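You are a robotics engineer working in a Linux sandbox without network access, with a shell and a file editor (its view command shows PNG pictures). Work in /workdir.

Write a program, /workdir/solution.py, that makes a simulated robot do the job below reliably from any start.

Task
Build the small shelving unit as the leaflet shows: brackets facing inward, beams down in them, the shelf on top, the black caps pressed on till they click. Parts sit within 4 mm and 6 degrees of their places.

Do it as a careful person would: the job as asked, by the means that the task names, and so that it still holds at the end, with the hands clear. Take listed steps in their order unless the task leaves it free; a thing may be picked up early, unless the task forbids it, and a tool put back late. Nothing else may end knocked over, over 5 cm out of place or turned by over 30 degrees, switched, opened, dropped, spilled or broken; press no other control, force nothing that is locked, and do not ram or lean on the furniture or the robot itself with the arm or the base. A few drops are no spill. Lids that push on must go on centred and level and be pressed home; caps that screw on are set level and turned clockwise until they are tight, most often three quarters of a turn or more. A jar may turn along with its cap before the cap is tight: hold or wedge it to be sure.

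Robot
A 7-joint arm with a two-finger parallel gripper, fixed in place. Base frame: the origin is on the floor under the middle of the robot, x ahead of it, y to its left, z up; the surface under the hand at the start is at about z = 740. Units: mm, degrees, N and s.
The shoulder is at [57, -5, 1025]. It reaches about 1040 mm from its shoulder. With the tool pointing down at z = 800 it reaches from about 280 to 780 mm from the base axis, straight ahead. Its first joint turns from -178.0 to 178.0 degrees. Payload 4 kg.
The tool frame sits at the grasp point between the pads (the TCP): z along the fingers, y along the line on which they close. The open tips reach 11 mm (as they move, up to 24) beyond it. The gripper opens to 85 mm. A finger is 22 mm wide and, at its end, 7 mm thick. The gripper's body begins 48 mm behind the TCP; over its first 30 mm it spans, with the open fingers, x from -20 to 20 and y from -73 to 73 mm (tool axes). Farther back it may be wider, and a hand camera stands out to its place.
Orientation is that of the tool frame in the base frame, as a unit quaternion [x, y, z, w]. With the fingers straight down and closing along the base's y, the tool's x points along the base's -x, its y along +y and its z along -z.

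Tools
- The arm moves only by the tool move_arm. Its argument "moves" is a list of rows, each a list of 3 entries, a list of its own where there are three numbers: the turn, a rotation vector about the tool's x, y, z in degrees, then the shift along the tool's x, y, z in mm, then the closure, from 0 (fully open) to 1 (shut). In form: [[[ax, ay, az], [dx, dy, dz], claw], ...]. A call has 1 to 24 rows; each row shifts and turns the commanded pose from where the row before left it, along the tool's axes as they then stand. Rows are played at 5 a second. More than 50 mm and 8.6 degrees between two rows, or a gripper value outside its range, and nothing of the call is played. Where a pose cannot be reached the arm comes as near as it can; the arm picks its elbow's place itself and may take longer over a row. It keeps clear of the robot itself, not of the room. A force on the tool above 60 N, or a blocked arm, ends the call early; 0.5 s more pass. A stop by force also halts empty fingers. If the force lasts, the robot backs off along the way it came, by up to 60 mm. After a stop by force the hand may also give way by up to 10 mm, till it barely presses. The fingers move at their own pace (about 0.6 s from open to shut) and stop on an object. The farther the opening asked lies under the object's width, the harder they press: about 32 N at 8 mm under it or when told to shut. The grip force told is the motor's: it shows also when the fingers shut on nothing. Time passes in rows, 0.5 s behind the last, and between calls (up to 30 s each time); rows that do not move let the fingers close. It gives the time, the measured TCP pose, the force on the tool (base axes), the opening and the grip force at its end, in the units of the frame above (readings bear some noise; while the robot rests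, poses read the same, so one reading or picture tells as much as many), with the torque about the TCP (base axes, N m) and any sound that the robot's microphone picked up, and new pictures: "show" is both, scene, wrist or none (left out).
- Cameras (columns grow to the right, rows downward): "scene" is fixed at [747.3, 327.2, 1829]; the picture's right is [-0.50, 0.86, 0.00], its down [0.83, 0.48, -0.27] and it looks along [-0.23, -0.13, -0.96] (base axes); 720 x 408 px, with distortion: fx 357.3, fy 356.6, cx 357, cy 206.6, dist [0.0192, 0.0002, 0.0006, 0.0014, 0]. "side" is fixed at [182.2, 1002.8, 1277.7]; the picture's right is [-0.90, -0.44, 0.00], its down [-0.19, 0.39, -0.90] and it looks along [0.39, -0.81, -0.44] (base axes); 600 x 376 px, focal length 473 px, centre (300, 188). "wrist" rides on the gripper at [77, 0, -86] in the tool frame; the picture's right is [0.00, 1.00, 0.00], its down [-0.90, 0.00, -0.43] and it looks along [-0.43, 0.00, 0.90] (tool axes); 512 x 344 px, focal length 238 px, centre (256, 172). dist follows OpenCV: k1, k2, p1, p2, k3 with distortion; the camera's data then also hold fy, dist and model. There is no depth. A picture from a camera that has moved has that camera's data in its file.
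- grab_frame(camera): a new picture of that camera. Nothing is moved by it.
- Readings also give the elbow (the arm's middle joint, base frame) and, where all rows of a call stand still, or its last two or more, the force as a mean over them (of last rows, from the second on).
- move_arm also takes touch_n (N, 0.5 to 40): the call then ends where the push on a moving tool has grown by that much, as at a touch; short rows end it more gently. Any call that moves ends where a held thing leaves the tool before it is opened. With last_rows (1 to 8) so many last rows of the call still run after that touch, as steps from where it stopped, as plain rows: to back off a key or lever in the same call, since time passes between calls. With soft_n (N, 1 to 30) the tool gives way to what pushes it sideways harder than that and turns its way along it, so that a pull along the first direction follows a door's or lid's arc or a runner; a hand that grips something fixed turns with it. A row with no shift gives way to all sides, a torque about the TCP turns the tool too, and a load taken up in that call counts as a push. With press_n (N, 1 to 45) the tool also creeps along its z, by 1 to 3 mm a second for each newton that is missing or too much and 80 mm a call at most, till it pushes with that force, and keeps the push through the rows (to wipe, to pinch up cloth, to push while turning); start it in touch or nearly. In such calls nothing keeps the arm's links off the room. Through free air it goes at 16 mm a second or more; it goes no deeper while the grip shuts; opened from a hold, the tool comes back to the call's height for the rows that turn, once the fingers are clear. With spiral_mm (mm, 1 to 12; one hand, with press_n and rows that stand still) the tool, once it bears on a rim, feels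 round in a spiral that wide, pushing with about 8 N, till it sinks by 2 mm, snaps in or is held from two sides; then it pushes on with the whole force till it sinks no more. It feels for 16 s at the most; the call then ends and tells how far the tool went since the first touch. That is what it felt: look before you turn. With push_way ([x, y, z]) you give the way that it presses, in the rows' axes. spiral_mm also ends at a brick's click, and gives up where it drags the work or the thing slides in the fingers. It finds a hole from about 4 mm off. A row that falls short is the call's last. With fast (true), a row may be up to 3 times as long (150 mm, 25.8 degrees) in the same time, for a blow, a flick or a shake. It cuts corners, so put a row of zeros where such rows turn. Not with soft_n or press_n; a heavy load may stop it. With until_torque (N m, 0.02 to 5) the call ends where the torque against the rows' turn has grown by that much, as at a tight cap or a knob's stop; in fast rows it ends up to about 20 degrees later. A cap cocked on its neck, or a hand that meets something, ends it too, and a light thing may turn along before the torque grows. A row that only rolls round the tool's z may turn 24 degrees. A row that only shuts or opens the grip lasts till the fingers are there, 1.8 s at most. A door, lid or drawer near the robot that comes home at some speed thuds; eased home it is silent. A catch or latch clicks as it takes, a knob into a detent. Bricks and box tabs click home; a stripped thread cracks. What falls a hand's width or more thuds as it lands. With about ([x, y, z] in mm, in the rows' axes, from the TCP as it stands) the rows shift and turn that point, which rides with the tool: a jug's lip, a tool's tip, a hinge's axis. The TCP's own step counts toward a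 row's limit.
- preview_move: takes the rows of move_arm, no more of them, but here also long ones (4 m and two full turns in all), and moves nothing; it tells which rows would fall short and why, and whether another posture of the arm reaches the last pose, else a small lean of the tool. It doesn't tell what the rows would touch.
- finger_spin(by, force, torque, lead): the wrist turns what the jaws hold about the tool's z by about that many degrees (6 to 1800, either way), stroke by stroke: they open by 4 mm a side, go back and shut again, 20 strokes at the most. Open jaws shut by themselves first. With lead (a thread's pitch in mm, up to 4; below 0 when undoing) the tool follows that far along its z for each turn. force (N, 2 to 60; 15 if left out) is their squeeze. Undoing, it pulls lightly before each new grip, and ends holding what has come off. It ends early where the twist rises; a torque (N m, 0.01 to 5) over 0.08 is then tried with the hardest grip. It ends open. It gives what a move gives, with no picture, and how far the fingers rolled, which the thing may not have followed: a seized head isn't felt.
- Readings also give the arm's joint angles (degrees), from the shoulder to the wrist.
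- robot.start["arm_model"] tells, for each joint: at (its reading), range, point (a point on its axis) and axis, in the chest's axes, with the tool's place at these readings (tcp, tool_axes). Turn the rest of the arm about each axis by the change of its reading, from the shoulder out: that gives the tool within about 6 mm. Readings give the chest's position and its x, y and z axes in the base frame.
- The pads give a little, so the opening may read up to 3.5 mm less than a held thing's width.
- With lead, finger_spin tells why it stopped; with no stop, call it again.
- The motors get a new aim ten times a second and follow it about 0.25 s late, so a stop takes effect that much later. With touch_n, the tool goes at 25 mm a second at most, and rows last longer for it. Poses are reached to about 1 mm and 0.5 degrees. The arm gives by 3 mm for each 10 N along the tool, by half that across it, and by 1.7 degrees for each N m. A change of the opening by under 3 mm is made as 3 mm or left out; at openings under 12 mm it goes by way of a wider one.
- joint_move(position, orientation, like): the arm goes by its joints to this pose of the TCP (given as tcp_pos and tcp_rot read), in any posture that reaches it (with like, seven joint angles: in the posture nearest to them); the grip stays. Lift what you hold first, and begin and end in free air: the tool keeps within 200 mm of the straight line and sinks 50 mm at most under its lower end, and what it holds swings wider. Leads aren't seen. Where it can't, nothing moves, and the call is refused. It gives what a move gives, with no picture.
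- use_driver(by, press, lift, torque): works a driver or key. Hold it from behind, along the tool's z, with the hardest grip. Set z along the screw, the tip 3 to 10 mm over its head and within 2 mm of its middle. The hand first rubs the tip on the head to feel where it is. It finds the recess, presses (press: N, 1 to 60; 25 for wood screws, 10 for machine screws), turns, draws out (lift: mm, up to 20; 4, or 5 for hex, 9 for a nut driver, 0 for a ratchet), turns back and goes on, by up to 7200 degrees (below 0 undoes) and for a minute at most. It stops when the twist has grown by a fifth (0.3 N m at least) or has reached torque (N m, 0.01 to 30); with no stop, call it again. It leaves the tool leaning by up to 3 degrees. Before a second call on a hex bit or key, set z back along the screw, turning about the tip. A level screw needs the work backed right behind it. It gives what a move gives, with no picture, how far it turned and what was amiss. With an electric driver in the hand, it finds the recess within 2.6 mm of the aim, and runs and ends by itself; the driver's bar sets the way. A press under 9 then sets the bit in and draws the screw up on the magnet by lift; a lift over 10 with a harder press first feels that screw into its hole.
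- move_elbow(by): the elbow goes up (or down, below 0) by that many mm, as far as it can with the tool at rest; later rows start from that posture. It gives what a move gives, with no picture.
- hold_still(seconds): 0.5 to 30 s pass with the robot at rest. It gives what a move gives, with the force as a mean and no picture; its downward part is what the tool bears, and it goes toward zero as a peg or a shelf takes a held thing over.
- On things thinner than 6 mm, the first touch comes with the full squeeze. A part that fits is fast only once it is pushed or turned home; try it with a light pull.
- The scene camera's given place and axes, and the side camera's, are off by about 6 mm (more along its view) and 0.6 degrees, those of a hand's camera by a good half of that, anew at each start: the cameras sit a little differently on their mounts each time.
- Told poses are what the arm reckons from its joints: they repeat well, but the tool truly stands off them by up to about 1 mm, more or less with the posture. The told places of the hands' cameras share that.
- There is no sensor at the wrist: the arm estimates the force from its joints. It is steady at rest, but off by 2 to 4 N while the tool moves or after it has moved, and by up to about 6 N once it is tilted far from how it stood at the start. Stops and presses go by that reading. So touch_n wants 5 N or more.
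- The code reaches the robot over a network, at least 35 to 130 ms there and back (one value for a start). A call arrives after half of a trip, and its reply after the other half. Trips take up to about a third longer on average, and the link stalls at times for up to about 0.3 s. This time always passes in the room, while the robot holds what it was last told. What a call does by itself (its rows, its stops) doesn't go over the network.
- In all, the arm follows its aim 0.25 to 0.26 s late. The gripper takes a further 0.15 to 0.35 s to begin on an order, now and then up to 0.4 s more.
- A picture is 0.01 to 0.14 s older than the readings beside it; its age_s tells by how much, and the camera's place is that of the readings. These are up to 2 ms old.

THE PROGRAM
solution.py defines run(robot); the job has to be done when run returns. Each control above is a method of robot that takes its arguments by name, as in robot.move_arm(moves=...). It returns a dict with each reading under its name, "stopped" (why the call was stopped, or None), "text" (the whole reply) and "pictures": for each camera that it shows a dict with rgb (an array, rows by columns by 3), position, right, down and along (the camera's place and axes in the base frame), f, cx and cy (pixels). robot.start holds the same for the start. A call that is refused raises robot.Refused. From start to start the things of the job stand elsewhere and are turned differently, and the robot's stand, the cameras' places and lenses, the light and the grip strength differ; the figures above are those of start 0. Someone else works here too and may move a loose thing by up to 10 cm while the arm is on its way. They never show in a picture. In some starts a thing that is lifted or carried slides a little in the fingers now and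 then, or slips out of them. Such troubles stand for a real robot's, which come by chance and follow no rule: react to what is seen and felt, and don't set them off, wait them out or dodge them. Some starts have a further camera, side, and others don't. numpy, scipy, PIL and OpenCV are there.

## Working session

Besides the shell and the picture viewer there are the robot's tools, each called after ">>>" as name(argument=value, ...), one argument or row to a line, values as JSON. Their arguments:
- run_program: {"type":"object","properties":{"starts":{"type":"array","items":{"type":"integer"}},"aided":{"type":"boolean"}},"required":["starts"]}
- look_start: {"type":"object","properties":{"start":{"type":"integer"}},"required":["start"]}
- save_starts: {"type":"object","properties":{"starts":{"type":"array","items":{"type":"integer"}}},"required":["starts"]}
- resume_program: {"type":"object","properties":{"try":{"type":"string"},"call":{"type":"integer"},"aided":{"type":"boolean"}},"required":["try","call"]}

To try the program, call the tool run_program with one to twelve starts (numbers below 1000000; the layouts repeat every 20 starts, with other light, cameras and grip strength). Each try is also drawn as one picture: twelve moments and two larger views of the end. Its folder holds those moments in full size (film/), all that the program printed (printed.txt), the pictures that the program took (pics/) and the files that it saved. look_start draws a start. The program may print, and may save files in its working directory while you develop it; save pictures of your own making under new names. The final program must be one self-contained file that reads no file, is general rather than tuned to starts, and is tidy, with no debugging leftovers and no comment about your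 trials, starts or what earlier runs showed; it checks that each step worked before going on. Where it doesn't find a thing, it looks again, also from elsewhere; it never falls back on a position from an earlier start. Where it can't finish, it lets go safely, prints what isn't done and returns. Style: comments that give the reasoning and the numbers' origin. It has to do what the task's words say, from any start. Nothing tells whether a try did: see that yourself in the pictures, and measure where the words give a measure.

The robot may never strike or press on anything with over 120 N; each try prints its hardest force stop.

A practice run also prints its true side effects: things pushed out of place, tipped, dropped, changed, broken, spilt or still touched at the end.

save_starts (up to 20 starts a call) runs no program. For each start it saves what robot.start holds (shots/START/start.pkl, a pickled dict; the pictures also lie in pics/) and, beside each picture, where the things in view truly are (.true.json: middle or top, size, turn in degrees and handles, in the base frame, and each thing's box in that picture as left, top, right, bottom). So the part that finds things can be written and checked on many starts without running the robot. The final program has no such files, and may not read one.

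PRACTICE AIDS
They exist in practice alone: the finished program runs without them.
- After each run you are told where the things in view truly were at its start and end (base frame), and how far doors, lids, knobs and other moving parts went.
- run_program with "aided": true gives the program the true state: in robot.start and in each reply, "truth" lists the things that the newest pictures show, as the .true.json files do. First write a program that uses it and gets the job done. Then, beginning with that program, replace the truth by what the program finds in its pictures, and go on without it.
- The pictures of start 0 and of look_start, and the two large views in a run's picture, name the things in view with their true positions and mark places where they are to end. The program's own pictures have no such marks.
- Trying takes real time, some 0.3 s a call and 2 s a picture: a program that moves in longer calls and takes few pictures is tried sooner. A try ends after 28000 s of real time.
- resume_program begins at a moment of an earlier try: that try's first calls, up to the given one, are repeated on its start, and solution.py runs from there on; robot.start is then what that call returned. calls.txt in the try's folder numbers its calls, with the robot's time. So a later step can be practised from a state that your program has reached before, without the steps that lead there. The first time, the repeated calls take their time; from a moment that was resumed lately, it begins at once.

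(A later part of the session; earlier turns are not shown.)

```bash
cd /workdir; cat src/30_sight*; cat dev/rec.py dev/v2.py dev/tr.sh
```

```text
# ---------------------------------------------------------------- pictures

def camera_pose(picture):
    axes = np.array([picture['right'], picture['down'], picture['along']]).T
    return pose(picture['position'], Rotation.from_matrix(axes).as_matrix())


def sample(image, places):
    """The image's values at an array of (column, row) places with two leading dimensions."""
    places = np.ascontiguousarray(places, np.float32)
    return cv2.remap(image, places, None, cv2.INTER_LINEAR, borderMode=cv2.BORDER_REPLICATE)


def ramp(values, low, high):
    return np.clip((values - low) / (high - low), 0, 1).astype(np.float32)


def stroke(angle, half=9):
    """A straight line as a structuring element."""
    end = np.round(half * spin(angle * Z)[:2, 0]).astype(int)
    return cv2.line(np.zeros((2 * half + 1,) * 2, np.uint8), (half - end).tolist(), (half + end).tolist(), 1)


class Camera:
    """The wrist camera.  Its told mount is off by some mm; `error` holds that, once it is calibrated."""

    def __init__(self, picture, tool):
        self.told_mount = inverse(tool) @ camera_pose(picture)
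        self.error = np.eye(4)
        self.wood, self.gains = np.zeros(3, np.float32), np.ones(3, np.float32)  # set by balance_colours
        self.focal = picture['f']
        self.centre = np.array([picture['cx'], picture['cy']]) - .5
        self.size = np.array(picture['rgb'].shape[1::-1])
        columns, rows = np.meshgrid(*(np.arange(n) for n in self.size))
        self.rays = self.ray(np.stack([columns, rows], -1))

    @property
    def mount(self):
        return self.told_mount @ self.error

    def ray(self, pixels):
        flat = (np.asarray(pixels) - self.centre) / self.focal
        return np.concatenate([flat, np.ones_like(flat[..., :1])], -1)

    def project(self, points):
        """Pixels of points in the camera's frame; those behind the camera land far outside the picture."""
        return points[..., :2] / np.maximum(points[..., 2:], 1) * self.focal + self.centre

    def open_sight(self, width):
        """Mask of the pixels that the hand leaves free at this opening."""
        covered = np.ones(self.size[::-1], np.uint8)
        covered[1:-1, 1:-1] = 0
        for hull in hand_hulls(width):
            pixels = self.project(apply(inverse(self.mount), hull))
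            cv2.fillConvexPoly(covered, cv2.convexHull(np.round(pixels).astype(np.int32)), 1)
        return cv2.dilate(covered, np.ones((5, 5), np.uint8)) == 0

    def free(self, sight, pixels):
        pixels = np.clip(np.round(pixels), 0, self.size - 1).astype(int)
        return sight[pixels[..., 1], pixels[..., 0]]


class View:
    """A picture of the wrist camera."""

    def __init__(self, camera, picture, width):
        self.camera, self.width, self.rgb = camera, width, picture['rgb']
        # The camera's axes are told with one more digit than the tool's, so the tool's pose is taken from them.
        self.tool = camera_pose(picture) @ inverse(camera.told_mount)
        self.smooth = cv2.GaussianBlur(self.rgb.astype(np.float32), (0, 0), .7)
        self.slopes = [cv2.Sobel(self.smooth, cv2.CV_32F, dx, 1 - dx, scale=1 / 8) for dx in (1, 0)]
        # Most of a picture is plain, so its median slope is the grain; an edge has to stand out from that.
        self.faint = 2 + 3 * np.median(np.linalg.norm(self.slopes[0], axis=2))
        self.sight = camera.open_sight(width)

    @property
    def eye(self):
        return self.tool @ self.camera.mount

    def pixels(self, points):
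        return self.camera.project(apply(inverse(self.eye), points))

    def colours(self):
        """Logarithms of red over green, of blue over green and of the brightness, measured from the board's."""
        red, green, blue = cv2.split(np.log(self.smooth + 4))
        return (cv2.merge([red - green, blue - green, (red + green + blue) / 3]) - self.camera.wood) * self.camera.gains

    def tints(self):
        """How much each pixel looks like each kind of part, from 0 to 1.  The limits lie between the values
        measured for (redness, blueness, brightness): long beam (.45, -.3, -.2), short beam (-.5, .8, -.4),
        cap (-.2, .3, -.9), shelf and base (-.28, .36, .3), post (-.18, .28, any), table (-.23, .27, .05)."""
        redness, blueness, brightness = cv2.split(self.colours())
        orange, blue = ramp(redness, .08, .25), ramp(blueness - redness, .72, .95)
        # Exposure and shade vary, so darkness is measured from the median of 130 px around.
        coarse = np.where(self.sight, brightness, np.median(brightness[self.sight]))[::4, ::4]
        around = cv2.medianBlur(np.clip(coarse * 60 + 128, 0, 255).astype(np.uint8), 33).astype(np.float32)
        darkness = (cv2.resize(around, brightness.shape[::-1]) - 128) / 60 - brightness
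        black = ramp(.6 * np.clip(blueness, 0, .3) + darkness, .35, .8) * (1 - orange) * (1 - blue)
        steel = ramp(blueness - redness, .52, .59) * (1 - blue) * (1 - black)
        # A post is as grey as the table, but covered in slots: spots darker than both ends of any line across them.
        fine = np.log(cv2.GaussianBlur(self.rgb.astype(np.float32).mean(2), (0, 0), .6) + 4)
        spots = np.min([cv2.morphologyEx(fine, cv2.MORPH_BLACKHAT, stroke(angle)) for angle in range(0, 180, 15)], 0)
        grain = np.percentile(spots, 75)
        grey = ramp(blueness - redness, .15, .3) * (1 - blue)
        slots = ramp(spots, .04 + 2 * grain, .1 + 3 * grain) * grey
        slotted = cv2.morphologyEx(cv2.dilate(slots, np.ones((5, 5))), cv2.MORPH_CLOSE, np.ones((13, 13)))
        return {'orange': orange, 'blue': blue, 'black': black, 'steel': steel, 'grey': grey, 'slotted': slotted}

    def render(self, solids):
        """For each pixel, the depth of the nearest box and its number (-1 where there is none)."""
        eye = self.eye
        depth, owner = np.full(self.sight.shape, np.inf, np.float32), np.full(self.sight.shape, -1)
        for n, (axes, middle, half) in enumerate(zip(solids.axes, solids.middles, solids.halves)):
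            pixels = self.pixels(middle + corners([-half, half]) @ axes.T)
            low, high = (np.clip(end, 0, self.camera.size).astype(int) for end in (pixels.min(0), pixels.max(0) + 2))
            window = np.s_[low[1]:high[1], low[0]:high[0]]
            entry = solids.entry(n, eye[:3, 3], self.camera.rays[window] @ eye[:3, :3].T)
            owner[window][entry < depth[window]] = n
            depth[window] = np.minimum(depth[window], entry)
        return depth, owner


def balance_colours(base, views):
    """Takes the camera's colour cast, its saturation and the strength of the light from the wood around the
    base and from the base's plate, which is made to read .62 in blueness less redness."""
    def colour(xs, ys):
        points = apply(base.pose, [(x, y, 0) for x in xs for y in ys])
        return np.median(np.concatenate([sample(view.colours(), view.pixels(points)[None])[0] for view in views]), 0)

    wood, plate = colour((-110, -95, 95, 110), range(-140, 141, 20)), colour((-40, 0, 40), range(-80, 81, 20))
    gain = .62 / max((plate - wood) @ [-1, 1, 0], .3)
    views[0].camera.wood, views[0].camera.gains = wood, np.float32([gain, gain, 1])


def find_board(pictures, middle=(500, 50), span=800, cell=5):
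    """The board's rough pose and how well it matched: it is the warm-coloured oblong around the cold base."""
    grid = np.arange(-span, span + 1., cell)
    points = np.stack(np.broadcast_arrays(grid[:, None] + middle[0], grid + middle[1], TABLE_HEIGHT + 9), -1)
    total, count = np.zeros(points.shape[:2]), np.zeros(points.shape[:2])
    for picture in pictures:
        local = apply(inverse(camera_pose(picture)), points.reshape(-1, 3)).reshape(points.shape)
        flat = local[..., :2] / np.maximum(local[..., 2:], 1)
        radial = 1 + picture.get('dist', [0])[0] * (flat ** 2).sum(-1, keepdims=True)
        pixels = flat * radial * picture['f'] + [picture['cx'] - .5, picture['cy'] - .5]
        colour = np.log(sample(picture['rgb'], pixels) + 20.)
        seen = ((pixels > 0) & (pixels < picture['rgb'].shape[1::-1])).all(-1) & (np.abs(flat) < 1.5).all(-1)
        if seen.any():
            warmth = colour[..., 0] - colour[..., 2]
            total += seen * np.clip(warmth - np.percentile(warmth[seen], 30), 0, .5)
            count += seen
    warmth = (total / np.maximum(count, 1)).astype(np.float32)
    half = 470 // cell
    offsets = np.stack(np.meshgrid(*[np.arange(-half, half + 1.) * cell] * 2, indexing='ij'), -1)
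    best = (-1, None)
    for yaw in np.arange(-45, 45.1, 1.5):
        x, y = np.moveaxis(offsets @ spin(yaw * Z)[:2, :2], -1, 0)
        wood = (abs(x) < 140) & (abs(y) < 400) & ~((abs(x) < 78) & (abs(y) < 126))
        cold = (abs(x) < 180) & (abs(y) < 440) & ~wood
        wood &= ~((x > -25) & (x < 125) & (y > 165) & (y < 375))  # the shelf's rack may be full or empty
        pattern = (wood / wood.sum() - cold / cold.sum()).astype(np.float32)
        _, match, _, (j, i) = cv2.minMaxLoc(cv2.filter2D(warmth, -1, pattern, borderType=cv2.BORDER_CONSTANT))
        best = max(best, (match, turned(yaw * Z, points[i, j])), key=lambda entry: entry[0])
    return best[1], best[0]


# ---------------------------------------------------------------- fitting edges

class Edges:
    """The edges of a thing that a view should show, each with the likeliest edge found near it in the picture."""

    def __init__(self, view, thing, reach, others=None):
        shape, eye, camera = thing.shape, view.eye, view.camera
        to_camera = inverse(eye) @ thing.pose
        heights = np.einsum('nkj,nj->nk', shape.normals, inverse(to_camera)[:3, 3] - shape.points)
        facing = heights > 0
        # Of a chamfer's two edges, the outline is the one on the face that is seen more edge-on.
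        blend = np.where(facing.all(1, keepdims=True), .5, abs(heights) > abs(heights[:, ::-1]))
        local = apply(to_camera, shape.points - np.einsum('nk,nkj->nj', blend * shape.bevels[:, None], shape.normals))
        pixels = camera.project(local)
        shown = np.flatnonzero(facing.any(1) & (local[:, 2] > 30) & camera.free(view.sight, pixels))
        for solids in (Solids([thing]) if len(shape.boxes) > 1 else None, others):
            if solids:
                shown = shown[~solids.hide(eye[:3, 3], apply(thing.pose, shape.points[shown]))]
        self.count = len(shown)
        self.points, self.tangents = shape.points[shown], shape.tangents[shown]
        self.local, pixels = local[shown], pixels[shown]
        self.outline = ~facing[shown].all(1)
        along = camera.project(self.local + self.tangents @ to_camera[:3, :3].T) - pixels
        outward = camera.project(self.local + shape.normals[shown].sum(1) @ to_camera[:3, :3].T) - pixels
        across = unit(along)[:, ::-1] * [1, -1]
        across *= np.where((across * outward).sum(1, keepdims=True) < 0, -1, 1)
        # How far each edge moves across itself in the picture, in pixels, for a mm in the camera's frame.
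        self.pull = np.c_[across, -(across * self.local[:, :2]).sum(1) / self.local[:, 2]] \
            * camera.focal / self.local[:, 2:]
        own_pull = self.pull @ to_camera[:3, :3]
        self.jacobian = np.c_[own_pull, np.radians(np.cross(self.points, own_pull))]
        # Edges seen nearly end-on crowd their points together; inner edges are often too faint to see.
        self.worth = np.minimum(1, np.linalg.norm(along, axis=1) * self.local[:, 2] / camera.focal) \
            * np.where(self.outline, 1, .4)
        self.offset, self.strength = self._search(view, thing.tint, pixels, across, reach)

    def _search(self, view, tint, pixels, across, reach):
        if not self.count:
            return np.zeros(0), np.zeros(0)
        steps = np.arange(-math.ceil(reach) - 1., math.ceil(reach) + 2)
        places = pixels[:, None] + across[:, None] * steps[:, None]
        right, down = (sample(slope, places) for slope in view.slopes)
        a, b = across[:, None, :1], across[:, None, 1:]
        slope = np.linalg.norm(right * a + down * b, axis=2)
        clean = np.maximum(slope - .7 * np.linalg.norm(right * b - down * a, axis=2), 0)
        strength = clean ** 2 / (clean ** 2 + view.faint ** 2)
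        if tint in ('orange', 'blue', 'black'):  # on the outline, the thing's colour or its shaded side has to end
            inside, outside = (np.maximum(sample(view.tints[tint], at), .6 * sample(view.tints['black'], at))
                               for at in (places - 2.5 * across[:, None], places + 2.5 * across[:, None]))
            strength *= np.where(self.outline[:, None], ramp(inside - outside, -.05, .5), inside * outside)
        peak = (slope[:, 1:-1] > slope[:, :-2]) & (slope[:, 1:-1] >= slope[:, 2:])
        strength = strength[:, 1:-1] * peak * view.camera.free(view.sight, places[:, 1:-1])
        best = np.argmax(strength * slope[:, 1:-1] ** .5 * np.exp(-(steps[1:-1] / reach) ** 2), axis=1)
        rows = np.arange(self.count)
        before, at, after = (slope[rows, best + n] for n in range(3))
        between = np.clip((before - after) / np.minimum(2 * (before - 2 * at + after), -1e-6), -.5, .5)
        return steps[best + 1] + between, strength[rows, best]

    def weights(self, residuals, reach):
        """Weights for least squares.  Neighbouring points err alike, so each counts as if it erred by 1.5 px."""
        return self.worth * self.strength / (1 + (residuals / max(.7, reach / 3)) ** 2) ** 2 / 1.5 ** 2

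    def support(self):
        """The worth of the edge points that the picture bears out, and that of all, by the axis they run along."""
        return np.array([self.strength * np.exp(-.5 * (self.offset / 1.2) ** 2) * self.worth, self.worth]) @ self.tangents


def trust(sigmas, frame=np.eye(4)):
    """Information matrix of a prior whose sigmas (mm, degrees) hold in `frame`, given in the thing's own frame."""
    axes, place = frame[:3, :3].T, frame[:3, 3]
    carry = np.block([[axes, np.radians(axes @ np.cross(np.eye(3), place).T)], [np.zeros((3, 3)), axes]])
    return carry.T @ np.diag(1 / np.square(sigmas)) @ carry


LOOSE = trust([20, 20, 20, 30, 30, 30])
FINE, WIDE = (4, 2.5, 2), (9, 6, 4, 2.5, 2)  # reaches of the edge search in pixels, round by round


def support(thing, views, others=None):
    """The share of a thing's edges that the views bear out; 0 if they show hardly any.  The few edges across
    a long thing are all that tells where it ends, so each direction counts by the cube root of its worth."""
    found, total = np.sum([Edges(view, thing, 2, others).support() for view in views], axis=0) + [[0], [1e-6]]
    return np.average(found / total, weights=np.cbrt(total) * np.minimum(total, 3)) * min(total.sum() / 15, 1)


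def fit(thing, views, others=None, prior=LOOSE, reaches=WIDE, resting=False):
    """The thing moved so that its edges lie on those in the views, and their support there.
    A resting thing is kept out of the others: the shadow at its foot would draw it into the ground."""
    fitted = thing
    for reach in reaches:
        found = [Edges(view, fitted, reach, others) for view in views]
        gone, step = difference(thing.pose, fitted.pose), np.zeros(6)
        lifts, depths = np.zeros((0, 6)), np.zeros(0)
        if resting:
            numbers, ways, depths = others.contacts(apply(fitted.pose, thing.shape.skin), 4.)
            ways = ways @ fitted.pose[:3, :3]
            lifts = np.c_[ways, np.radians(np.cross(thing.shape.skin[numbers], ways))]
        for _ in range(4):
            sunk = depths > lifts @ step - .05
            matrix = prior + 10 * lifts[sunk].T @ lifts[sunk]
            vector = -prior @ gone + 10 * lifts[sunk].T @ depths[sunk]
            for edges in found:
                weighted = edges.jacobian.T * edges.weights(edges.offset - edges.jacobian @ step, reach)
                matrix += weighted @ edges.jacobian
                vector += weighted @ edges.offset
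            step = np.linalg.solve(matrix, vector)
        fitted = fitted.at(fitted.pose @ twist(step))
    return fitted, support(fitted, views, others)


def calibrate(base, views, others):
    """Fits the base's pose and the error of the camera's mount together, from views of the base all round."""
    camera = views[0].camera
    level = turned(heading(base.pose[:3, 0]) * Z, np.r_[base.pose[:2, 3], TABLE_HEIGHT + BOARD_THICKNESS])
    # The base lies level on a table of about the told height; the mount is true to some 4 mm (more along
    # the view) and 0.4 degrees.
    prior = np.diag(1 / np.square([30, 30, .4, .03, .03, 10, 4, 4, 8, .4, .4, .4]))
    for reach in (9, 7, 5, 4, 3, 2, 2):
        found = [Edges(view, base, reach, others) for view in views]
        gone, step = np.r_[difference(level, base.pose), difference(np.eye(4), camera.error)], np.zeros(12)
        for _ in range(4):
            matrix, vector = prior.copy(), -prior @ gone
            for edges in found:
                jacobian = np.c_[edges.jacobian, -edges.pull, -np.radians(np.cross(edges.local, edges.pull))]
                weighted = jacobian.T * edges.weights(edges.offset - jacobian @ step, reach)
                matrix += weighted @ jacobian
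                vector += weighted @ edges.offset
            step = np.linalg.solve(matrix, vector)
        base, camera.error = base.at(base.pose @ twist(step[:6])), camera.error @ twist(step[6:])
    for view in views:
        view.sight = camera.open_sight(view.width)
    return base, support(base, views, others)


# ---- dev recorder
import pickle,time,traceback,sys as _sys
_run=run
def run(robot):
    np.set_printoptions(precision=1,suppress=True,linewidth=200)
    out=open('log.txt','w'); views=[]; events=[]; state={'b':None,'truth':{}, 'calls':0}
    def L(*a): print('%6.1f #%d v%d'%(state['b'].arm.reading['t'] if state['b'] else 0,state['calls'],len(views)),*a,file=out); out.flush()
    def rel(T):
        b=state['b'].bench; T=inverse(b.base.pose)@T
        return '%s x%s z%s'%(T[:3,3].round(1),np.array2string(T[:3,0],precision=2),np.array2string(T[:3,2],precision=2))
    def wrap(cls,name,post):
        f=getattr(cls,name)
        def g(*a,**k):
            try: r=f(*a,**k)
            except Trouble as e:
                L('  !',name,e,*([state['b'].arm.joints,state['b'].arm.pose[:3,3],state['b'].arm.reading['text'][:200].replace('\n',' ')*(name=='follow')] if name in('follow','go') else [])); raise
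            try: post(r,*a,**k)
            except Exception as e: L('logerr',name,repr(e))
            return r
        setattr(cls,name,g)
    def pre(cls,name,fn):
        f=getattr(cls,name)
        def g(*a,**k):
            fn(*a,**k); return f(*a,**k)
        setattr(cls,name,g)
    class R:
        def __getattr__(s,n):
            f=getattr(robot,n)
            if n in('start','Refused'): return f
            def g(**k):
                try: r=f(**k); state['calls']+=1
                except robot.Refused as e:
                    L('    REFUSED',n,e,{a:np.round(b,2).tolist() for a,b in k.items() if a!='moves'},state['b'].arm.joints,state['b'].arm.pose[:3,3]); raise
                if n=='grab_frame' and k['camera']=='wrist':
                    p=dict(r['pictures']['wrist']); p['rgb']=cv2.imencode('.png',p['rgb'])[1]
                    b=state['b']; h=b.pilot.held
                    views.append(dict(picture=p,width=b.arm.width,truth=r.get('truth'),held=h and (h.name,h.pose.copy()),base=b.bench.base.pose,board=b.bench.board.pose,
                        loose=[(t.name,t.pose.copy()) for t in b.bench.loose],built={k:t.pose.copy() for k,t in b.bench.built.items()},caller=[fr.name for fr in traceback.extract_stack()[-9:-1] if fr.name!='g']))
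                elif n!='grab_frame':
                    if r['stopped'] or r.get('heard'): L('    robot:',(r['stopped'] or '').split(';')[0][:70],r.get('heard'),'F',r['wrist_force'],'w',r['gripper_width'])
                return r
            return g
    def truth_of(name,T):
        tr=views[-1]['truth'] if views else None
        tr=[t for t in tr or [] if t['name'].endswith(name) and t['name']!='shelving base']
        if not tr: return ''
        sh=PARTS[name].shape.corners; c=apply(T,(sh.min(0)+sh.max(0))/2)
        t=min(tr,key=lambda t:np.linalg.norm(c-t['centre'])); return '| err %s tilt %s yaw %s'%((c-t['centre']).round(1),t['tilt'],t['yaw'])
    last={}
    _bf=best_fit
    def bf(*a):
        r=_bf(*a); last['score']=r[1]; return r
    globals()['best_fit']=bf
    _fit=fit
    def ft(*a,**k):
        r=_fit(*a,**k); last.setdefault('fits',[]).append(r[1]); return r
    globals()['fit']=ft
    _ho=hollowness
    def ho(cap,side,view,others):
        r=_ho(cap,side,view,others)
        if r is not None: L('    hollow side %d (up %.1f): %.3f'%(side,side*cap.pose[2,2],r))
        return r
    globals()['hollowness']=ho
    def fits(): return np.array2string(np.array(last.pop('fits',[0])[-4:]),precision=2)
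    def clear(*a,**k): last.pop('fits',None)
    pre(Builder,'build',lambda s: state.update(b=s))
    wrap(Lookout,'locate_base',lambda r,s: L('base',s.bench.base.pose[:3,3],round(heading(s.bench.base.pose[:3,0]),2),'cam',np.array2string(difference(np.eye(4),s.pilot.camera.error),precision=2)))
    wrap(Lookout,'survey',lambda r,s,*a: L('survey',[(t.name[:5],*apply(inverse(s.bench.base.pose),t.pose[:3,3]).round().astype(int).tolist()) for t in s.bench.loose],'missing',{n:s.missing(n) for n in PARTS if s.missing(n)}))
    pre(Builder,'handle',lambda s,p,afresh=False: L('==',p.name,'afresh' if afresh else ''))
    wrap(Lookout,'inspect',lambda r,s,p: L('  inspect',p.name,'%.2f'%last['score'],rel(p.pose),truth_of(p.name,p.pose)))
    wrap(Planner,'plan',lambda m,s,p,*a: L('  plan',m.place,'lean %d>%d c%.1f open+%d/%d'%(lean(-(p.pose@m.grip)[:3,2]),lean(-(m.target@m.grip)[:3,2]),m.cost,m.opening-m.width,(m.release or 0)-m.width),'grip',m.grip[:3,3],'' if m.place else rel(m.target)))
    def conf(s,p,v): last['before']=p.pose; clear()
    pre(Lookout,'confirm',conf)
    wrap(Lookout,'confirm',lambda r,s,p,v: L('  confirm',difference(last['before'],p.pose),'last view',np.round(Edges(v[-1],p,2,s.bench.solids(p)).support().sum(1),0),truth_of(p.name,p.pose)))
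    def sh(s,v,**k): last['before']=s.pilot.held.pose; last['grasp']=s.pilot.grasp; clear()
    pre(Lookout,'see_held',sh)
    def shp(r,s,v,**k):
        h=s.pilot.held; n=len(last['fits']); D=h.pose@inverse(last['before'])
        L('  held %.2f%s moved'%(max(last['fits'][:3]),('/%.2f'%max(last['fits']))*bool(max(last['fits'])>max(last['fits'][:3])+.05)+'*'*(n>30)),np.r_[D[:3,3],spin_vector(D[:3,:3])],'w %.1f F'%s.pilot.arm.width,s.pilot.arm.force,truth_of(h.name,v.tool@h.pose))
    wrap(Lookout,'see_held',shp)
    pre(Lookout,'seat',clear)
    def seatp(r,s,place,v):
        h=s.pilot.held; 
        L('  seat',fits(),difference(s.bench.base.pose@PLACES[place],r)[[0,1,2,5]],'part',apply(inverse(r),(v.tool@h.pose)[:3,3]) if h else '')
    wrap(Lookout,'seat',seatp)
    wrap(Builder,'_press_home',lambda r,s,c,m: L('    pressed',s.arm.clicks-c,'F',s.arm.force,'z',s.arm.pose[2,3]))
    pre(Builder,'_press_home',lambda s,c,m: L('    press from z',s.arm.pose[2,3]))
    pre(Builder,'push',lambda s,p,m,v: L('  push',m.target[:3,3]-p.pose[:3,3]))
    wrap(Arm,'follow',lambda *a,**k:None); wrap(Pilot,'go',lambda *a,**k:None)
    pre(Builder,'_let_go',lambda s,o: L('  let go'))
    pre(Lookout,'check',clear)
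    wrap(Lookout,'check',lambda r,s,place,v: L('  check' if r else '  ! step CHECK',place,fits(),r and truth_of(place[0],s.bench.built[place].pose)))
    wrap(Builder,'step',lambda *a:None); wrap(Builder,'free_hand',lambda *a:None)
    pre(Lookout,'audit',lambda s,k: L('audit'))
    pre(Builder,'free_hand',lambda s: L('free hand'))
    if '_dev_setup' in globals(): _dev_setup(L,state,wrap,pre)
    try: _run(R())
    except Exception:
        L(traceback.format_exc()); print(traceback.format_exc()[-300:])
    finally:
        L('end cpu %.0f'%time.process_time())
        s={k:v for k,v in robot.start.items()}
        pickle.dump(dict(start=s,views=views),open('data.pkl','wb'))
from lib import *
# v2.py run n ... : raw | held drawn as it was BEFORE this view's see_held (recorded at picture time)
ims=[]
for a in sys.argv[1:]:
    run,ns=a.split(':'); R=Rec(run)
    for n in map(int,ns.split(',')):
        v=R.view(n); b=R.bench(n); h=R.held(n)
        T=[Thing(h.name,h.shape,h.pose)] if h else b.loose
        im=draw(v,T,b.solids(),1); cv2.putText(im,f'{run[-2:]} v{n}',(3,12),0,.4,(0,255,255)); ims.append(im)
mont(ims,min(3,len(ims)),'v/a.png')
#!/bin/bash
# tr.sh run [before] [after]: context of each trouble
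for d in runs/$1*; do echo "## $d $(tail -1 $d/log.txt)"; grep -v "check (\|let go\|free hand$\|audit$\|as much as was\|hollow side" $d/log.txt | grep -B${2:-4} -A${3:-0} "! step\|REFUSED\|logerr\|! free_hand\|Traceback" | sed -E 's/ +/ /g; s/\[ /[/g; s/ \]/]/g; s/-0\. /0 /g; s/([0-9])\.([] ])/\1\2/g; s/ #[0-9]+ / /; s/ F \[[^]]*\]//' | cut -c1-${4:-175}; done
```

```bash
cd /workdir; ls -la --time-style=full-iso runs/021_start33 runs/021_start34 | head -30; for d in runs/020* runs/021*; do echo $d $(stat -c %y $d | cut -c1-19) $(ls -t --time-style=full-iso -l $d/pics 2>/dev/null | sed -n '2p;$p' | awk '{print $7}' | cut -c1-8); done; dev/tr.sh 021 3 1 170
```

```text
runs/021_start33:
total 256
drwxr-xr-x  4 agent agent   4096 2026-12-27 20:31:21.861002248 +0000 .
drwxr-xr-x 51 agent agent   4096 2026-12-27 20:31:21.297002224 +0000 ..
drwxr-xr-x  2 agent agent  69632 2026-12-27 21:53:59.477211352 +0000 .link
-rw-r--r--  1 agent agent  19994 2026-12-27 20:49:46.969048860 +0000 log.txt
drwxr-xr-x  2 agent agent  28672 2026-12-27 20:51:56.009054303 +0000 pics
-rw-r--r--  1 agent agent    260 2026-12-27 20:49:22.321047820 +0000 printed.txt
-rw-r--r--  1 agent agent 114712 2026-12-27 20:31:21.006288306 +0000 solution.py

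runs/021_start34:
total 280
drwxr-xr-x  4 agent agent   4096 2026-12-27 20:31:11.317001804 +0000 .
drwxr-xr-x 51 agent agent   4096 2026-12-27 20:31:21.297002224 +0000 ..
drwxr-xr-x  2 agent agent  69632 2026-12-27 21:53:53.897211117 +0000 .link
-rw-r--r--  1 agent agent  41046 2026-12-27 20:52:06.513054746 +0000 log.txt
drwxr-xr-x  2 agent agent  28672 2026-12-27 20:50:13.729486872 +0000 pics
-rw-r--r--  1 agent agent    503 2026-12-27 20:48:31.773045688 +0000 printed.txt
-rw-r--r--  1 agent agent 114712 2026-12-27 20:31:10.422347566 +0000 solution.py
runs/020_start17 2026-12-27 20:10:28 00:00:00 00:00:00
runs/020_start20 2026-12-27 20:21:16 00:00:00 00:00:00
runs/020_start29 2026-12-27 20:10:29 00:00:00 00:00:00
runs/020_start30 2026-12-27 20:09:49 00:00:00 00:00:00
runs/020_start44 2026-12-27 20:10:49 00:00:00 00:00:00
runs/020_start45 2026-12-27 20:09:11 00:00:00 00:00:00
runs/020_start46 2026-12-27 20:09:32 00:00:00 00:00:00
runs/020_start48 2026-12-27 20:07:23 00:00:00 00:00:00
runs/021_start20 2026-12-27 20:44:08 00:00:00 00:00:00
runs/021_start33 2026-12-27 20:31:21 00:00:00 00:00:00
runs/021_start34 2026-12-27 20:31:11 00:00:00 00:00:00
runs/021_start35 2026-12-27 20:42:05 00:00:00 00:00:00
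runs/021_start36 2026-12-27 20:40:58 00:00:00 00:00:00
runs/021_start38 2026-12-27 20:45:10 00:00:00 00:00:00
## runs/021_start20 1580.3 #890 v219 end cpu 110
 309.6 v36 held 0.73 moved [0 -0.1 0 0 0 -0] w 18.2 | err [0 0.7 0.9] tilt 0 yaw -90.0
 310.9 v36 robot: the held thing left the tool None w 0.0
 314.3 v36 ! go the held thing left the tool [-3.3 36.2 17.5 65.1 -11.3 81.1 -97.4] [600.8 -110.1 998.9] 
 314.3 v36 ! step the held thing left the tool
 382.5 v49 survey [('post', 95, -358, 80), ('shelf', 51, 270, 14), ('long ', 164, -92, -3), ('long ', -22, -275, 11), ('short', -115, -275, 11), ('short', -69, -275, 11),
--
1292.1 v178 robot: stopped in row 9: the held thing left the tool thud w 0.0
1294.7 v178 ! follow stopped in row 9: the held thing left the tool [5.6 27.4 -35.1 92.3 16.4 65.3 45.6] [449.8 221 962.8] t: 1294.7 tcp_pos: [449.8, 221.0, 962.8] tcp_ro
1294.7 v178 ! go stopped in row 9: the held thing left the tool [5.6 27.4 -35.1 92.3 16.4 65.3 45.6] [449.8 221 962.8] 
1294.7 v178 ! step stopped in row 9: the held thing left the tool
1342.6 v187 survey [('cap', 36, 433, -1), ('cap', -63, 287, 8), ('cap', -88, 188, 8)] missing {}
--
1523.9 v209 robot: snap w 24.8
1525.5 v209 pressed 1 z 938.3
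1564.5 v215 ! inspect the post is not where it was
1564.5 v215 ! step CHECK ('post', 2) [0.52 0.59 0.31 0.25] False
1572.9 v217 inspect short beam 0.67 [0.3 110.7 123] x[1 0.01 -0] z[0 0 1] | err [-0.7 0 0.3] tilt 0 yaw 0.0
## runs/021_start33 2623.8 #1265 v346 survey [] missing {'cap': 1}
 879.5 v115 inspect cap 0.36 [-86.9 258.4 8] x[0.05 -1 -0] z[0 0 1] | err [11.9 63.5 0.5] tilt 0 yaw -161.0
 879.5 v115 plan ('cap', 1) lean 0>0 c1.7 open+22/22 grip [0 0 18] 
 883.8 v116 ! confirm the cap has moved
 883.8 v116 ! step the cap has moved
 885.8 v116 == cap 
--
1052.9 v137 pressed 1 z 934.7
1056.9 v137 == cap 
1066.5 v139 ! inspect the cap is not where it was
1066.5 v139 ! step the cap is not where it was
1132.3 v148 survey [] missing {'cap': 1}
1283.7 v172 survey [] missing {'cap': 1}
1283.7 v172 ! step no cap was found
1346.7 v181 survey [] missing {'cap': 1}
1525.8 v205 survey [] missing {'cap': 1}
1525.8 v205 ! step no cap was found
1584.6 v214 survey [] missing {'cap': 1}
1778.5 v238 survey [] missing {'cap': 1}
1778.5 v238 ! step no cap was found
1849.8 v247 survey [] missing {'cap': 1}
2026.4 v271 survey [] missing {'cap': 1}
2026.4 v271 ! step no cap was found
2109.0 v280 survey [] missing {'cap': 1}
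2302.5 v304 survey [] missing {'cap': 1}
2302.5 v304 ! step no cap was found
2374.2 v313 survey [] missing {'cap': 1}
2552.6 v337 survey [] missing {'cap': 1}
2552.6 v337 ! step no cap was found
2623.8 v346 survey [] missing {'cap': 1}
## runs/021_start34 2569.4 #1360 v342   plan None lean 0>0 c1.6 open+22/22 grip [  0.  -0. -18.] [-115. -450.   -1.] x[-1.  0. -0.] z[-0.  0. -1.]
 235.2 v38 robot: stopped in row 7: the held thing left the tool None w 0.0
 237.3 v38 ! follow stopped in row 7: the held thing left the tool [3.8 53.8 36.9 40.5 -29 91.7 -111.6] [700 -81.4 967.3] t: 237.3 tcp_pos: [700.0, -81.4, 967.3] tcp_rot:
 237.3 v38 ! go stopped in row 7: the held thing left the tool [3.8 53.8 36.9 40.5 -29 91.7 -111.6] [700 -81.4 967.3] 
 237.3 v38 ! step stopped in row 7: the held thing left the tool
 331.0 v51 survey [('post', 95, -358, 80), ('shelf', 51, 270, 14), ('long ', -22, -275, 11), ('long ', 48, -306, 11), ('short', -111, -366, 11), ('short', -87, -191, 11),
 331.0 v51 == post 
 347.8 v53 ! inspect the post is not where it was
 347.8 v53 ! step the post is not where it was
 436.2 v66 survey [('post', 95, -358, 80), ('shelf', 51, 270, 14), ('long ', -22, -275, 11), ('long ', 48, -306, 11), ('short', -111, -366, 11), ('short', -87, -191, 11),
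 436.2 v66 == post 
 447.4 v68 ! inspect the post is not where it was
 447.4 v68 ! step the post is not where it was
 544.6 v81 survey [('post', 95, -358, 80), ('shelf', 51, 270, 14), ('long ', -22, -275, 11), ('long ', 48, -306, 11), ('short', -111, -366, 11), ('short', -87, -191, 11),
--
 632.2 v90 inspect post 0.74 [-45.4 -480.3 0] x[0.5 0.86 -0] z[0.86 -0.5 0] | err [-0.1 0.4 1.2] tilt 90 yaw 60.0
 632.2 v90 plan None lean 15>74 c7.9 open+22/22 grip [0 23.1 6.2] [-46 -480 71] x[1 0 0] z[0 0 1]
 636.7 v91 ! confirm the post has moved
 636.7 v91 ! step the post has moved
 672.8 v95 == post 
--
 711.4 v102 held 0.66 moved [0 -0.1 0 0 0 -0] w 18.0 | err [-0.5 -0.7 0.3] tilt 0 yaw 90.0
 716.1 v103 == post 
 738.0 v105 ! inspect the post is not where it was
 738.0 v105 ! step the post is not where it was
 843.9 v118 survey [('shelf', 51, 270, 14), ('long ', -22, -275, 11), ('long ', 48, -306, 11), ('short', -111, -366, 11), ('short', -87, -191, 11), ('cap', -148, 204, 5),
--
 867.6 v120 inspect post 0.78 [-16 -554.7 0] x[0.47 0.88 -0] z[0.88 -0.47 0] | err [-0.7 0.1 1.2] tilt 90 yaw 62.0
 867.6 v120 plan None lean 0>0 c2.5 open+22/22 grip [0 18.9 -0] [-46 -480 0] x[0.5 -0.87 0] z[-0.87 -0.5 -0]
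 867.6 v120 ! go no free way [-35 61.2 -18 46 31.2 78.1 74.6] [598.8 -387.8 848.3] 
 867.6 v120 ! step no free way
 909.2 v124 == post 
--
 967.6 v133 confirm [0.1 0 0.1 0 0 0] last view [140 156] | err [-0.3 -0.4 1.2] tilt 90 yaw -60.0
 973.5 v134 held 0.92 moved [0.5 -0.7 -0.1 0 0.3 -0] w 18.0 | err [-1.3 -0.3 -0.1] tilt 90 yaw -60.0
 976.8 v135 held 0.96 moved [0.1 0 0 0 0 -0] w 18.0 | err [-0.4 -0.7 0.2] tilt 90 yaw -60.0
 978.3 v135 REFUSED joint_move it found no way there; nothing moved {'position': [547.25, -319.36, 896.43], 'like': [-56.3, 40.83, -0.82, 118.22, -111.17, 50.03, -22.37],
 987.5 v136 held 0.90 moved [0 0.2 0 0 0 -0] w 18.0 | err [-1.7 0 -0.2] tilt 0 yaw 90.0
--
1491.2 v211 robot: stopped in row 5: the held thing left the tool None w 0.0
1492.8 v211 ! follow stopped in row 5: the held thing left the tool [38.8 42.3 -0.9 61.4 0.7 76.1 70.5] [515.6 373.5 952.5] t: 1492.8 tcp_pos: [515.6, 373.5, 952.5] tcp_r
1492.8 v211 ! go stopped in row 5: the held thing left the tool [38.8 42.3 -0.9 61.4 0.7 76.1 70.5] [515.6 373.5 952.5] 
1492.8 v211 ! step stopped in row 5: the held thing left the tool
1596.2 v224 survey [('cap', -148, 204, 5), ('cap', 47, 435, -1), ('cap', -63, 334, 8), ('cap', -85, 188, 8)] missing {}
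--
1625.0 v228 held 0.83 moved [0.6 -0.6 0.4 0 0.1 -0] w 24.8 | err [-0.8 0.1 0.7] tilt 179 yaw 20.0
1629.8 v229 held 0.91 moved [0 -0.5 0 0 0 0] w 24.8 | err [-0.7 -0.5 0.4] tilt 179 yaw 20.0
1629.8 v229 ! go no free way [46.8 42 -0.4 123.2 143.3 32.4 12.9] [511 341.5 815] 
1629.8 v229 ! step no free way
1629.8 v229 ! go no free way [46.8 42 -0.4 123.2 143.3 32.4 12.9] [511 341.5 815] 
--
1629.8 v229 ! go no free way [46.8 42 -0.4 123.2 143.3 32.4 12.9] [511 341.5 815] 
1629.8 v229 ! go no free way [46.8 42 -0.4 123.2 143.3 32.4 12.9] [511 341.5 815] 
1629.8 v229 ! go no free way [46.8 42 -0.4 123.2 143.3 32.4 12.9] [511 341.5 815] 
1654.2 v229 REFUSED joint_move it found no way there; nothing moved {'position': [658.03, 375.12, 1021.07], 'like': [58.05, 45.36, 6.02, 82.43, 82.34, 58.09, -45.53], 'or
1668.4 v230 held 0.92 moved [0 0 0 0 0 -0] w 24.8 | err [-0.2 0.2 -0.3] tilt 90 yaw 46.0
--
1742.2 v240 robot: stopped in row 18: the held thing left the tool thud w 0.0
1746.5 v240 ! follow stopped in row 18: the held thing left the tool [-10.4 25.8 -4.7 109.4 14.7 40.2 108.1] [486.6 -90.1 876.2] t: 1746.5 tcp_pos: [486.6, -90.1, 876.2] 
1746.5 v240 ! go stopped in row 18: the held thing left the tool [-10.4 25.8 -4.7 109.4 14.7 40.2 108.1] [486.6 -90.1 876.2] 
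1746.5 v240 ! step stopped in row 18: the held thing left the tool
1839.5 v253 survey [('cap', 47, 435, -1), ('cap', -63, 334, 8), ('cap', -68, 211, 12), ('cap', -113, -223, 8)] missing {}
--
1915.7 v263 confirm [0.2 0.2 0 0 0 0.2] last view [59 75] | err [-0.2 -0.4 0.7] tilt 180 yaw -150.0
1921.8 v264 held 0.84 moved [-0.2 0 -0.3 0 -0.1 0] w 24.8 | err [-1.4 -0.6 0.3] tilt 180 yaw -149.0
1925.1 v265 held 0.86 moved [0 0 0 0 0 0] w 24.8 | err [-1.7 -0.5 -0.2] tilt 180 yaw -149.0
1927.8 v265 REFUSED joint_move it found no way there; nothing moved {'position': [447.74, -394.49, 933.5], 'like': [-3.87, 32.04, 29.03, 116.88, 85.44, 24.45, 83.97], 'or
1940.8 v265 REFUSED joint_move it found no way there; nothing moved {'position': [483.93, -298.65, 941.17], 'like': [-69.62, 32.97, -26.82, 93.41, -19.2, 51.37, -91.02], 
1948.1 v266 held 0.86 moved [-0.1 -0.5 0 0 0 0] w 24.8 | err [-0.8 0.3 -0.2] tilt 90 yaw 120.0
--
1969.4 v270 confirm [-0.2 0 0 0 -0.2 -0] last view [62 75] | err [-0.9 0 1.2] tilt 90 yaw 120.0
1975.5 v271 held 0.81 moved [0.4 0 0.4 0 0.2 -0] w 24.8 | err [-1 -1.4 -0.3] tilt 90 yaw 120.0
1978.8 v272 held 0.91 moved [0.1 0 0 0 0 -0] w 24.8 | err [-0.9 -1.6 -0.1] tilt 90 yaw 120.0
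1980.0 v272 REFUSED joint_move it found no way there; nothing moved {'position': [539.76, -276.82, 844.45], 'like': [24.73, 58.19, 46.78, 125.47, 148.04, 27.34, 146.41], 
1993.8 v273 held 0.21/0.90* moved [5.6 0 1.5 0 -5.1 0] w 24.8 | err [-2.1 0.3 0.2] tilt 0 yaw 30.0
--
2037.8 v278 robot: stopped in row 15: the held thing left the tool thud w 0.0
2041.5 v278 ! follow stopped in row 15: the held thing left the tool [-18.3 36.2 -46.3 77.3 26.2 77.6 -139.8] [557.2 63.3 991.1] t: 2041.5 tcp_pos: [557.2, 63.3, 991.1] t
2041.5 v278 ! go stopped in row 15: the held thing left the tool [-18.3 36.2 -46.3 77.3 26.2 77.6 -139.8] [557.2 63.3 991.1] 
2041.5 v278 ! step stopped in row 15: the held thing left the tool
2129.4 v291 survey [('cap', 47, 435, -1), ('cap', -63, 334, 8), ('cap', -68, 211, 12), ('cap', -73, -193, 8)] missing {}
--
2221.8 v302 confirm [-0.1 0 0 0 -0.1 0] last view [62 75] | err [-0.2 0.2 1.2] tilt 90 yaw 180.0
2227.9 v303 held 0.84 moved [0.3 -0.6 0.2 0 0.1 0] w 24.8 | err [-0.2 0 0.3] tilt 90 yaw -118.0
2231.2 v304 held 0.92 moved [0 0 0 0 0 -0] w 24.8 | err [-0.5 0.4 0.9] tilt 90 yaw -119.0
2232.7 v304 REFUSED joint_move it found no way there; nothing moved {'position': [552.34, -250.7, 903.48], 'like': [-83.68, 48.84, -51.73, 127.44, -153.2, 24.37, -150.93]
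2242.4 v305 held 0.84 moved [0.1 0.5 0 0 0 0] w 24.8 | err [-1.3 -1 0.6] tilt 0 yaw 180.0
--
2299.0 v311 held 0.84 moved [0 0 0 0 0 -0] w 24.8 | err [-0.6 0.9 0.7] tilt 0 yaw 180.0
2301.3 v311 robot: the held thing left the tool thud w 0.0
2303.8 v311 ! go the held thing left the tool [-19.9 39.3 0.7 55 -0.8 85.6 -130.4] [606 -197.6 1017.5] 
2303.8 v311 ! step the held thing left the tool
2400.3 v324 survey [('cap', 47, 435, -1), ('cap', -63, 334, 8), ('cap', -68, 211, 12), ('cap', -66, -443, -1)] missing {}
--
2499.3 v336 confirm [0 -0.2 0 0 0 -0.3] last view [56 73] | err [-0.7 -0.8 0.8] tilt 0 yaw -20.0
2505.4 v337 held 0.87 moved [0.6 -0.7 0.2 0 0 -0] w 24.8 | err [-1.1 -1.5 0.7] tilt 0 yaw -20.0
2508.7 v338 held 0.91 moved [0 0 0 0 0 0] w 24.8 | err [-1 -1.3 0.3] tilt 0 yaw -20.0
2511.8 v338 REFUSED joint_move it found no way there; nothing moved {'position': [647.3, 482.7, 1016.26], 'like': [33.56, 48.01, -13.21, 44.97, 8.79, 61.75, -56.06], 'ori
2530.8 v339 held 0.91 moved [0 0 0 0 0 0] w 24.8 | err [-1.9 0.3 -0.1] tilt 0 yaw -90.0
## runs/021_start35 1269.3 #690 v167 end cpu 87
 940.1 v122 inspect cap 0.64 [-111.2 295.4 8] x[0.74 0.68 -0] z[0 0 1] | err [0.5 0.5 0.6] tilt 0 yaw -137.0
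 940.1 v122 plan ('cap', 1) lean 0>0 c1.7 open+22/22 grip [0 0 18] 
 944.7 v123 confirm [-0.1 -0.2 0 0 0 -0.4] last view [62 75] | err [0.5 0.3 0.6] tilt 0 yaw -137.0
 954.2 v123 ! step the fingers did not get hold of the cap
 956.2 v123 == cap 
--
1079.6 v139 pressed 1 z 935.3
1083.7 v139 == cap 
1093.8 v141 ! inspect the cap is not where it was
1093.8 v141 ! step the cap is not where it was
1154.8 v150 survey [('cap', -53, 263, 8)] missing {}
--
1206.3 v159 robot: snap w 24.8
1208.0 v159 pressed 1 z 935.0
1258.6 v165 ! inspect the post is not where it was
1258.6 v165 ! step CHECK ('post', 1) [0.48 0.59 0.4 0.24] False
1267.1 v167 inspect short beam 0.58 [-0.7 110.1 123] x[1 0.01 0] z[0 0 1] | err [-0.5 -0.1 0.6] tilt 0 yaw 0.0
## runs/021_start36 1065.3 #661 v163 end cpu 77
1005.2 v153 robot: snap w 24.9
1006.7 v153 pressed 1 z 934.9
1048.9 v159 ! inspect the post is not where it was
1048.9 v159 ! step CHECK ('post', 0) [0.46 0.69 0.32 0.26] False
1057.5 v161 ! inspect the post is not where it was
1057.5 v161 ! step CHECK ('post', 1) [0.39 0.46 0.31 0.23] False
1063.8 v163 inspect short beam 0.55 [-0.6 110 125] x[1 0.01 -0] z[0 0 1] | err [-1.8 1.6 3] tilt 0 yaw 0.0
## runs/021_start38 1687.2 #990 v243 end cpu 102
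 355.2 v56 held 0.63 moved [0 0 0 0 0 -0] w 18.0 | err [-2.1 0 -2] tilt 1 yaw 1.0
 355.2 v56 seat [0.58] [-0.2 -0.1 0 0] part [0.1 -0.6 46.3]
 359.0 v57 held 0.55 moved [0 0 0 0 0 0] w 18.0 | err [-2.2 0.2 -1.6] tilt 2 yaw 0.0
 360.8 v57 ! step the post does not go in
 378.9 v58 held 0.51/0.76 moved [0 -0.1 0 0.1 0 -0] w 18.0 | err [1.8 3.3 -1.2] tilt 1 yaw -120.0
--
 589.2 v92 held 0.67 moved [0 0 0 0 0 -0] w 12.0 | err [0.4 2.2 -1.1] tilt 0 yaw -90.0
 589.2 v92 seat [0.57 0.37] [0.4 0.7 0 -0.2] part [-0.4 -0.3 76.2]
 595.8 v93 held 0.35/0.89* moved [0.7 -0.1 3.7 0 -7.7 0.1] w 12.0 | err [0.2 0.5 -4.3] tilt 11 yaw -90.0
 598.8 v93 ! step the long beam does not go in
 617.0 v94 held 0.72 moved [0 0.6 0 0 0 0.1] w 12.0 | err [0.8 1.2 -1.7] tilt 1 yaw 0.0
--
 704.0 v105 held 0.62 moved [0 0.2 0 0 0 -0] w 12.0 | err [1.2 -2.3 -4.3] tilt 0 yaw -90.0
 704.0 v105 seat [0.57 0.4] [0.3 0.6 0 -0.4] part [0.2 0 75.1]
 709.9 v106 held 0.78/0.84 moved [0 -0.2 2.1 0 0 0] w 12.0 | err [0.5 -2.3 -6.7] tilt 3 yaw -90.0
 712.1 v106 ! step the long beam does not go in
 718.1 v107 held 0.55/0.64 moved [0 0.3 4 0 0 0.2] w 12.0 | err [-0.9 0.1 -10.8] tilt 3 yaw -180.0
--
1116.5 v165 robot: stopped in row 12: the held thing left the tool thud w 0.0
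1120.1 v165 ! follow stopped in row 12: the held thing left the tool [27.3 49.6 -0.1 44.8 1.9 87.7 25.3] [617 277.6 964.7] t: 1120.1 tcp_pos: [617.0, 277.6, 964.7] tcp_ro
1120.1 v165 ! go stopped in row 12: the held thing left the tool [27.3 49.6 -0.1 44.8 1.9 87.7 25.3] [617 277.6 964.7] 
1120.1 v165 ! step stopped in row 12: the held thing left the tool
1211.5 v178 survey [('cap', -149, 251, 4), ('cap', -103, 427, -1), ('cap', -23, 434, -1), ('cap', 2, 163, 8)] missing {}
--
1628.8 v233 robot: snap w 24.8
1630.5 v233 pressed 1 z 935.0
1671.4 v239 ! inspect the post is not where it was
1671.4 v239 ! step CHECK ('post', 3) [0.48 0.29 0.21 0.19] False
1679.5 v241 inspect short beam 0.47 [0 110 123] x[1 0.02 -0] z[0 0 1] | err [0 0.7 0.7] tilt 0 yaw 0.0
```

```bash
cd /workdir; df -h . /tmp | cat; free -m; du -sh runs; for r in 33 34; do ls runs/021_start$r/pics | wc -l; ls -l --time-style=full-iso runs/021_start$r/pics | tail -n 12 | awk '{print $5,$7,$9}'; ls runs/021_start$r/.link | wc -l; ls -lt --time-style=full-iso runs/021_start$r/.link | head -8; done; tail -n 12 runs/021_start34/log.txt | cut -c1-200; ps aux | sort -k4 -n -r | head -5 | cut -c1-200
```

```text
Filesystem      Size  Used Avail Use% Mounted on
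/dev/vda        252G  5.1G   77G   7% /
/dev/vda        252G  5.1G   77G   7% /
               total        used        free      shared  buff/cache   available
Mem:            3984         325        3716          13         133        3659
Swap:              0           0           0
3.5G	runs
736
198 00:00:00.000000000 980_wrist.json
285961 00:00:00.000000000 980_wrist.png
196 00:00:00.000000000 983_wrist.json
293297 00:00:00.000000000 983_wrist.png
198 00:00:00.000000000 986_wrist.json
304728 00:00:00.000000000 986_wrist.png
199 00:00:00.000000000 989_wrist.json
304073 00:00:00.000000000 989_wrist.png
198 00:00:00.000000000 992_wrist.json
316400 00:00:00.000000000 992_wrist.png
194 00:00:00.000000000 997_wrist.json
303789 00:00:00.000000000 997_wrist.png
2662
total 10644
-rw-r--r-- 1 agent agent 1654 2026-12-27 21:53:59.477211352 +0000 call1330
-rw-r--r-- 1 agent agent   66 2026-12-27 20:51:54.597054243 +0000 call1329
-rw-r--r-- 1 agent agent  138 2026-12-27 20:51:52.209054142 +0000 call1328
-rw-r--r-- 1 agent agent  357 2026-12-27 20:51:46.981053922 +0000 call1327
-rw-r--r-- 1 agent agent  356 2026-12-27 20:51:38.449053562 +0000 call1326
-rw-r--r-- 1 agent agent   66 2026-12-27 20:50:30.436108691 +0000 call1325
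-rw-r--r-- 1 agent agent  138 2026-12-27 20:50:30.191341896 +0000 call1324
690
195 00:00:00.000000000 976_wrist.json
263399 00:00:00.000000000 976_wrist.png
195 00:00:00.000000000 981_wrist.json
253516 00:00:00.000000000 981_wrist.png
196 00:00:00.000000000 985_wrist.json
262169 00:00:00.000000000 985_wrist.png
201 00:00:00.000000000 990_wrist.json
253284 00:00:00.000000000 990_wrist.png
199 00:00:00.000000000 993_wrist.json
270557 00:00:00.000000000 993_wrist.png
197 00:00:00.000000000 999_wrist.json
264937 00:00:00.000000000 999_wrist.png
2738
total 10948
-rw-r--r-- 1 agent agent  493 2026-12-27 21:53:53.885211116 +0000 call1368
-rw-r--r-- 1 agent agent   66 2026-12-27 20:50:13.387851278 +0000 call1367
-rw-r--r-- 1 agent agent  138 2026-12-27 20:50:13.152219569 +0000 call1366
-rw-r--r-- 1 agent agent 1689 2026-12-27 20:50:12.469331821 +0000 call1365
-rw-r--r-- 1 agent agent   66 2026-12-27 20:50:12.044527867 +0000 call1364
-rw-r--r-- 1 agent agent  138 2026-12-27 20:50:11.676301993 +0000 call1363
-rw-r--r-- 1 agent agent  738 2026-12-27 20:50:11.133256495 +0000 call1362
2530.8 #1337 v339   seat [0.57] [-0.1 -0.9  0.   0. ] part [-0.1  1.  28.1]
2530.8 #1338 v339     robot: stopped in row 12: the force on the tool changed by as much as was ask None F [-1.2, -0.7, -1.3] w 24.8
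2535.0 #1340 v340   held 0.90 moved [-0. -0. -0. -0. -0.  0.] w 24.8 F [-1.3 -0.7 -1.4] | err [-1.3 -0.5  0.6] tilt 0 yaw -89.0
2535.0 #1340 v340     press from z 939.0
2539.0 #1346 v340     robot:  snap F [-3.3, -2.1, 13.4] w 24.8
2540.6 #1347 v340     pressed 1 F [-1.7 -0.7 -0.7] z 937.5
2540.6 #1347 v340   let go
2544.1 #1350 v340 == cap 
2569.4 #1360 v342     hollow side 1 (up 1.0): 0.475
2569.4 #1360 v342     hollow side 1 (up 1.0): 0.873
2569.4 #1360 v342   inspect cap 0.50 [ -66.3 -442.9   -1. ] x[0.94 0.33 0.  ] z[ 0. -0. -1.] | err [-0.9 -0.   0.7] tilt 180 yaw -161.0
2569.4 #1360 v342   plan None lean 0>0 c1.6 open+22/22 grip [  0.  -0. -18.] [-115. -450.   -1.] x[-1.  0. -0.] z[-0.  0. -1.]
root         1  0.4  0.3  65948 14088 ?        S<Ll 15:28   1:39 /process_api --firecracker-init --addr 0.0.0.0:2024 --max-ws-buffer-size 32768 --block-local-connections --log-vsock-port 5002 --contro
agent     6964  0.0  0.1   7112  4240 ?        R    21:57   0:00 ps aux
root      6735  0.1  0.0      0     0 ?        I    21:54   0:00 [kdamond.0]
root      6641  0.0  0.0      0     0 ?        I    21:53   0:00 [kworker/0:1-virtio_vsock]
```

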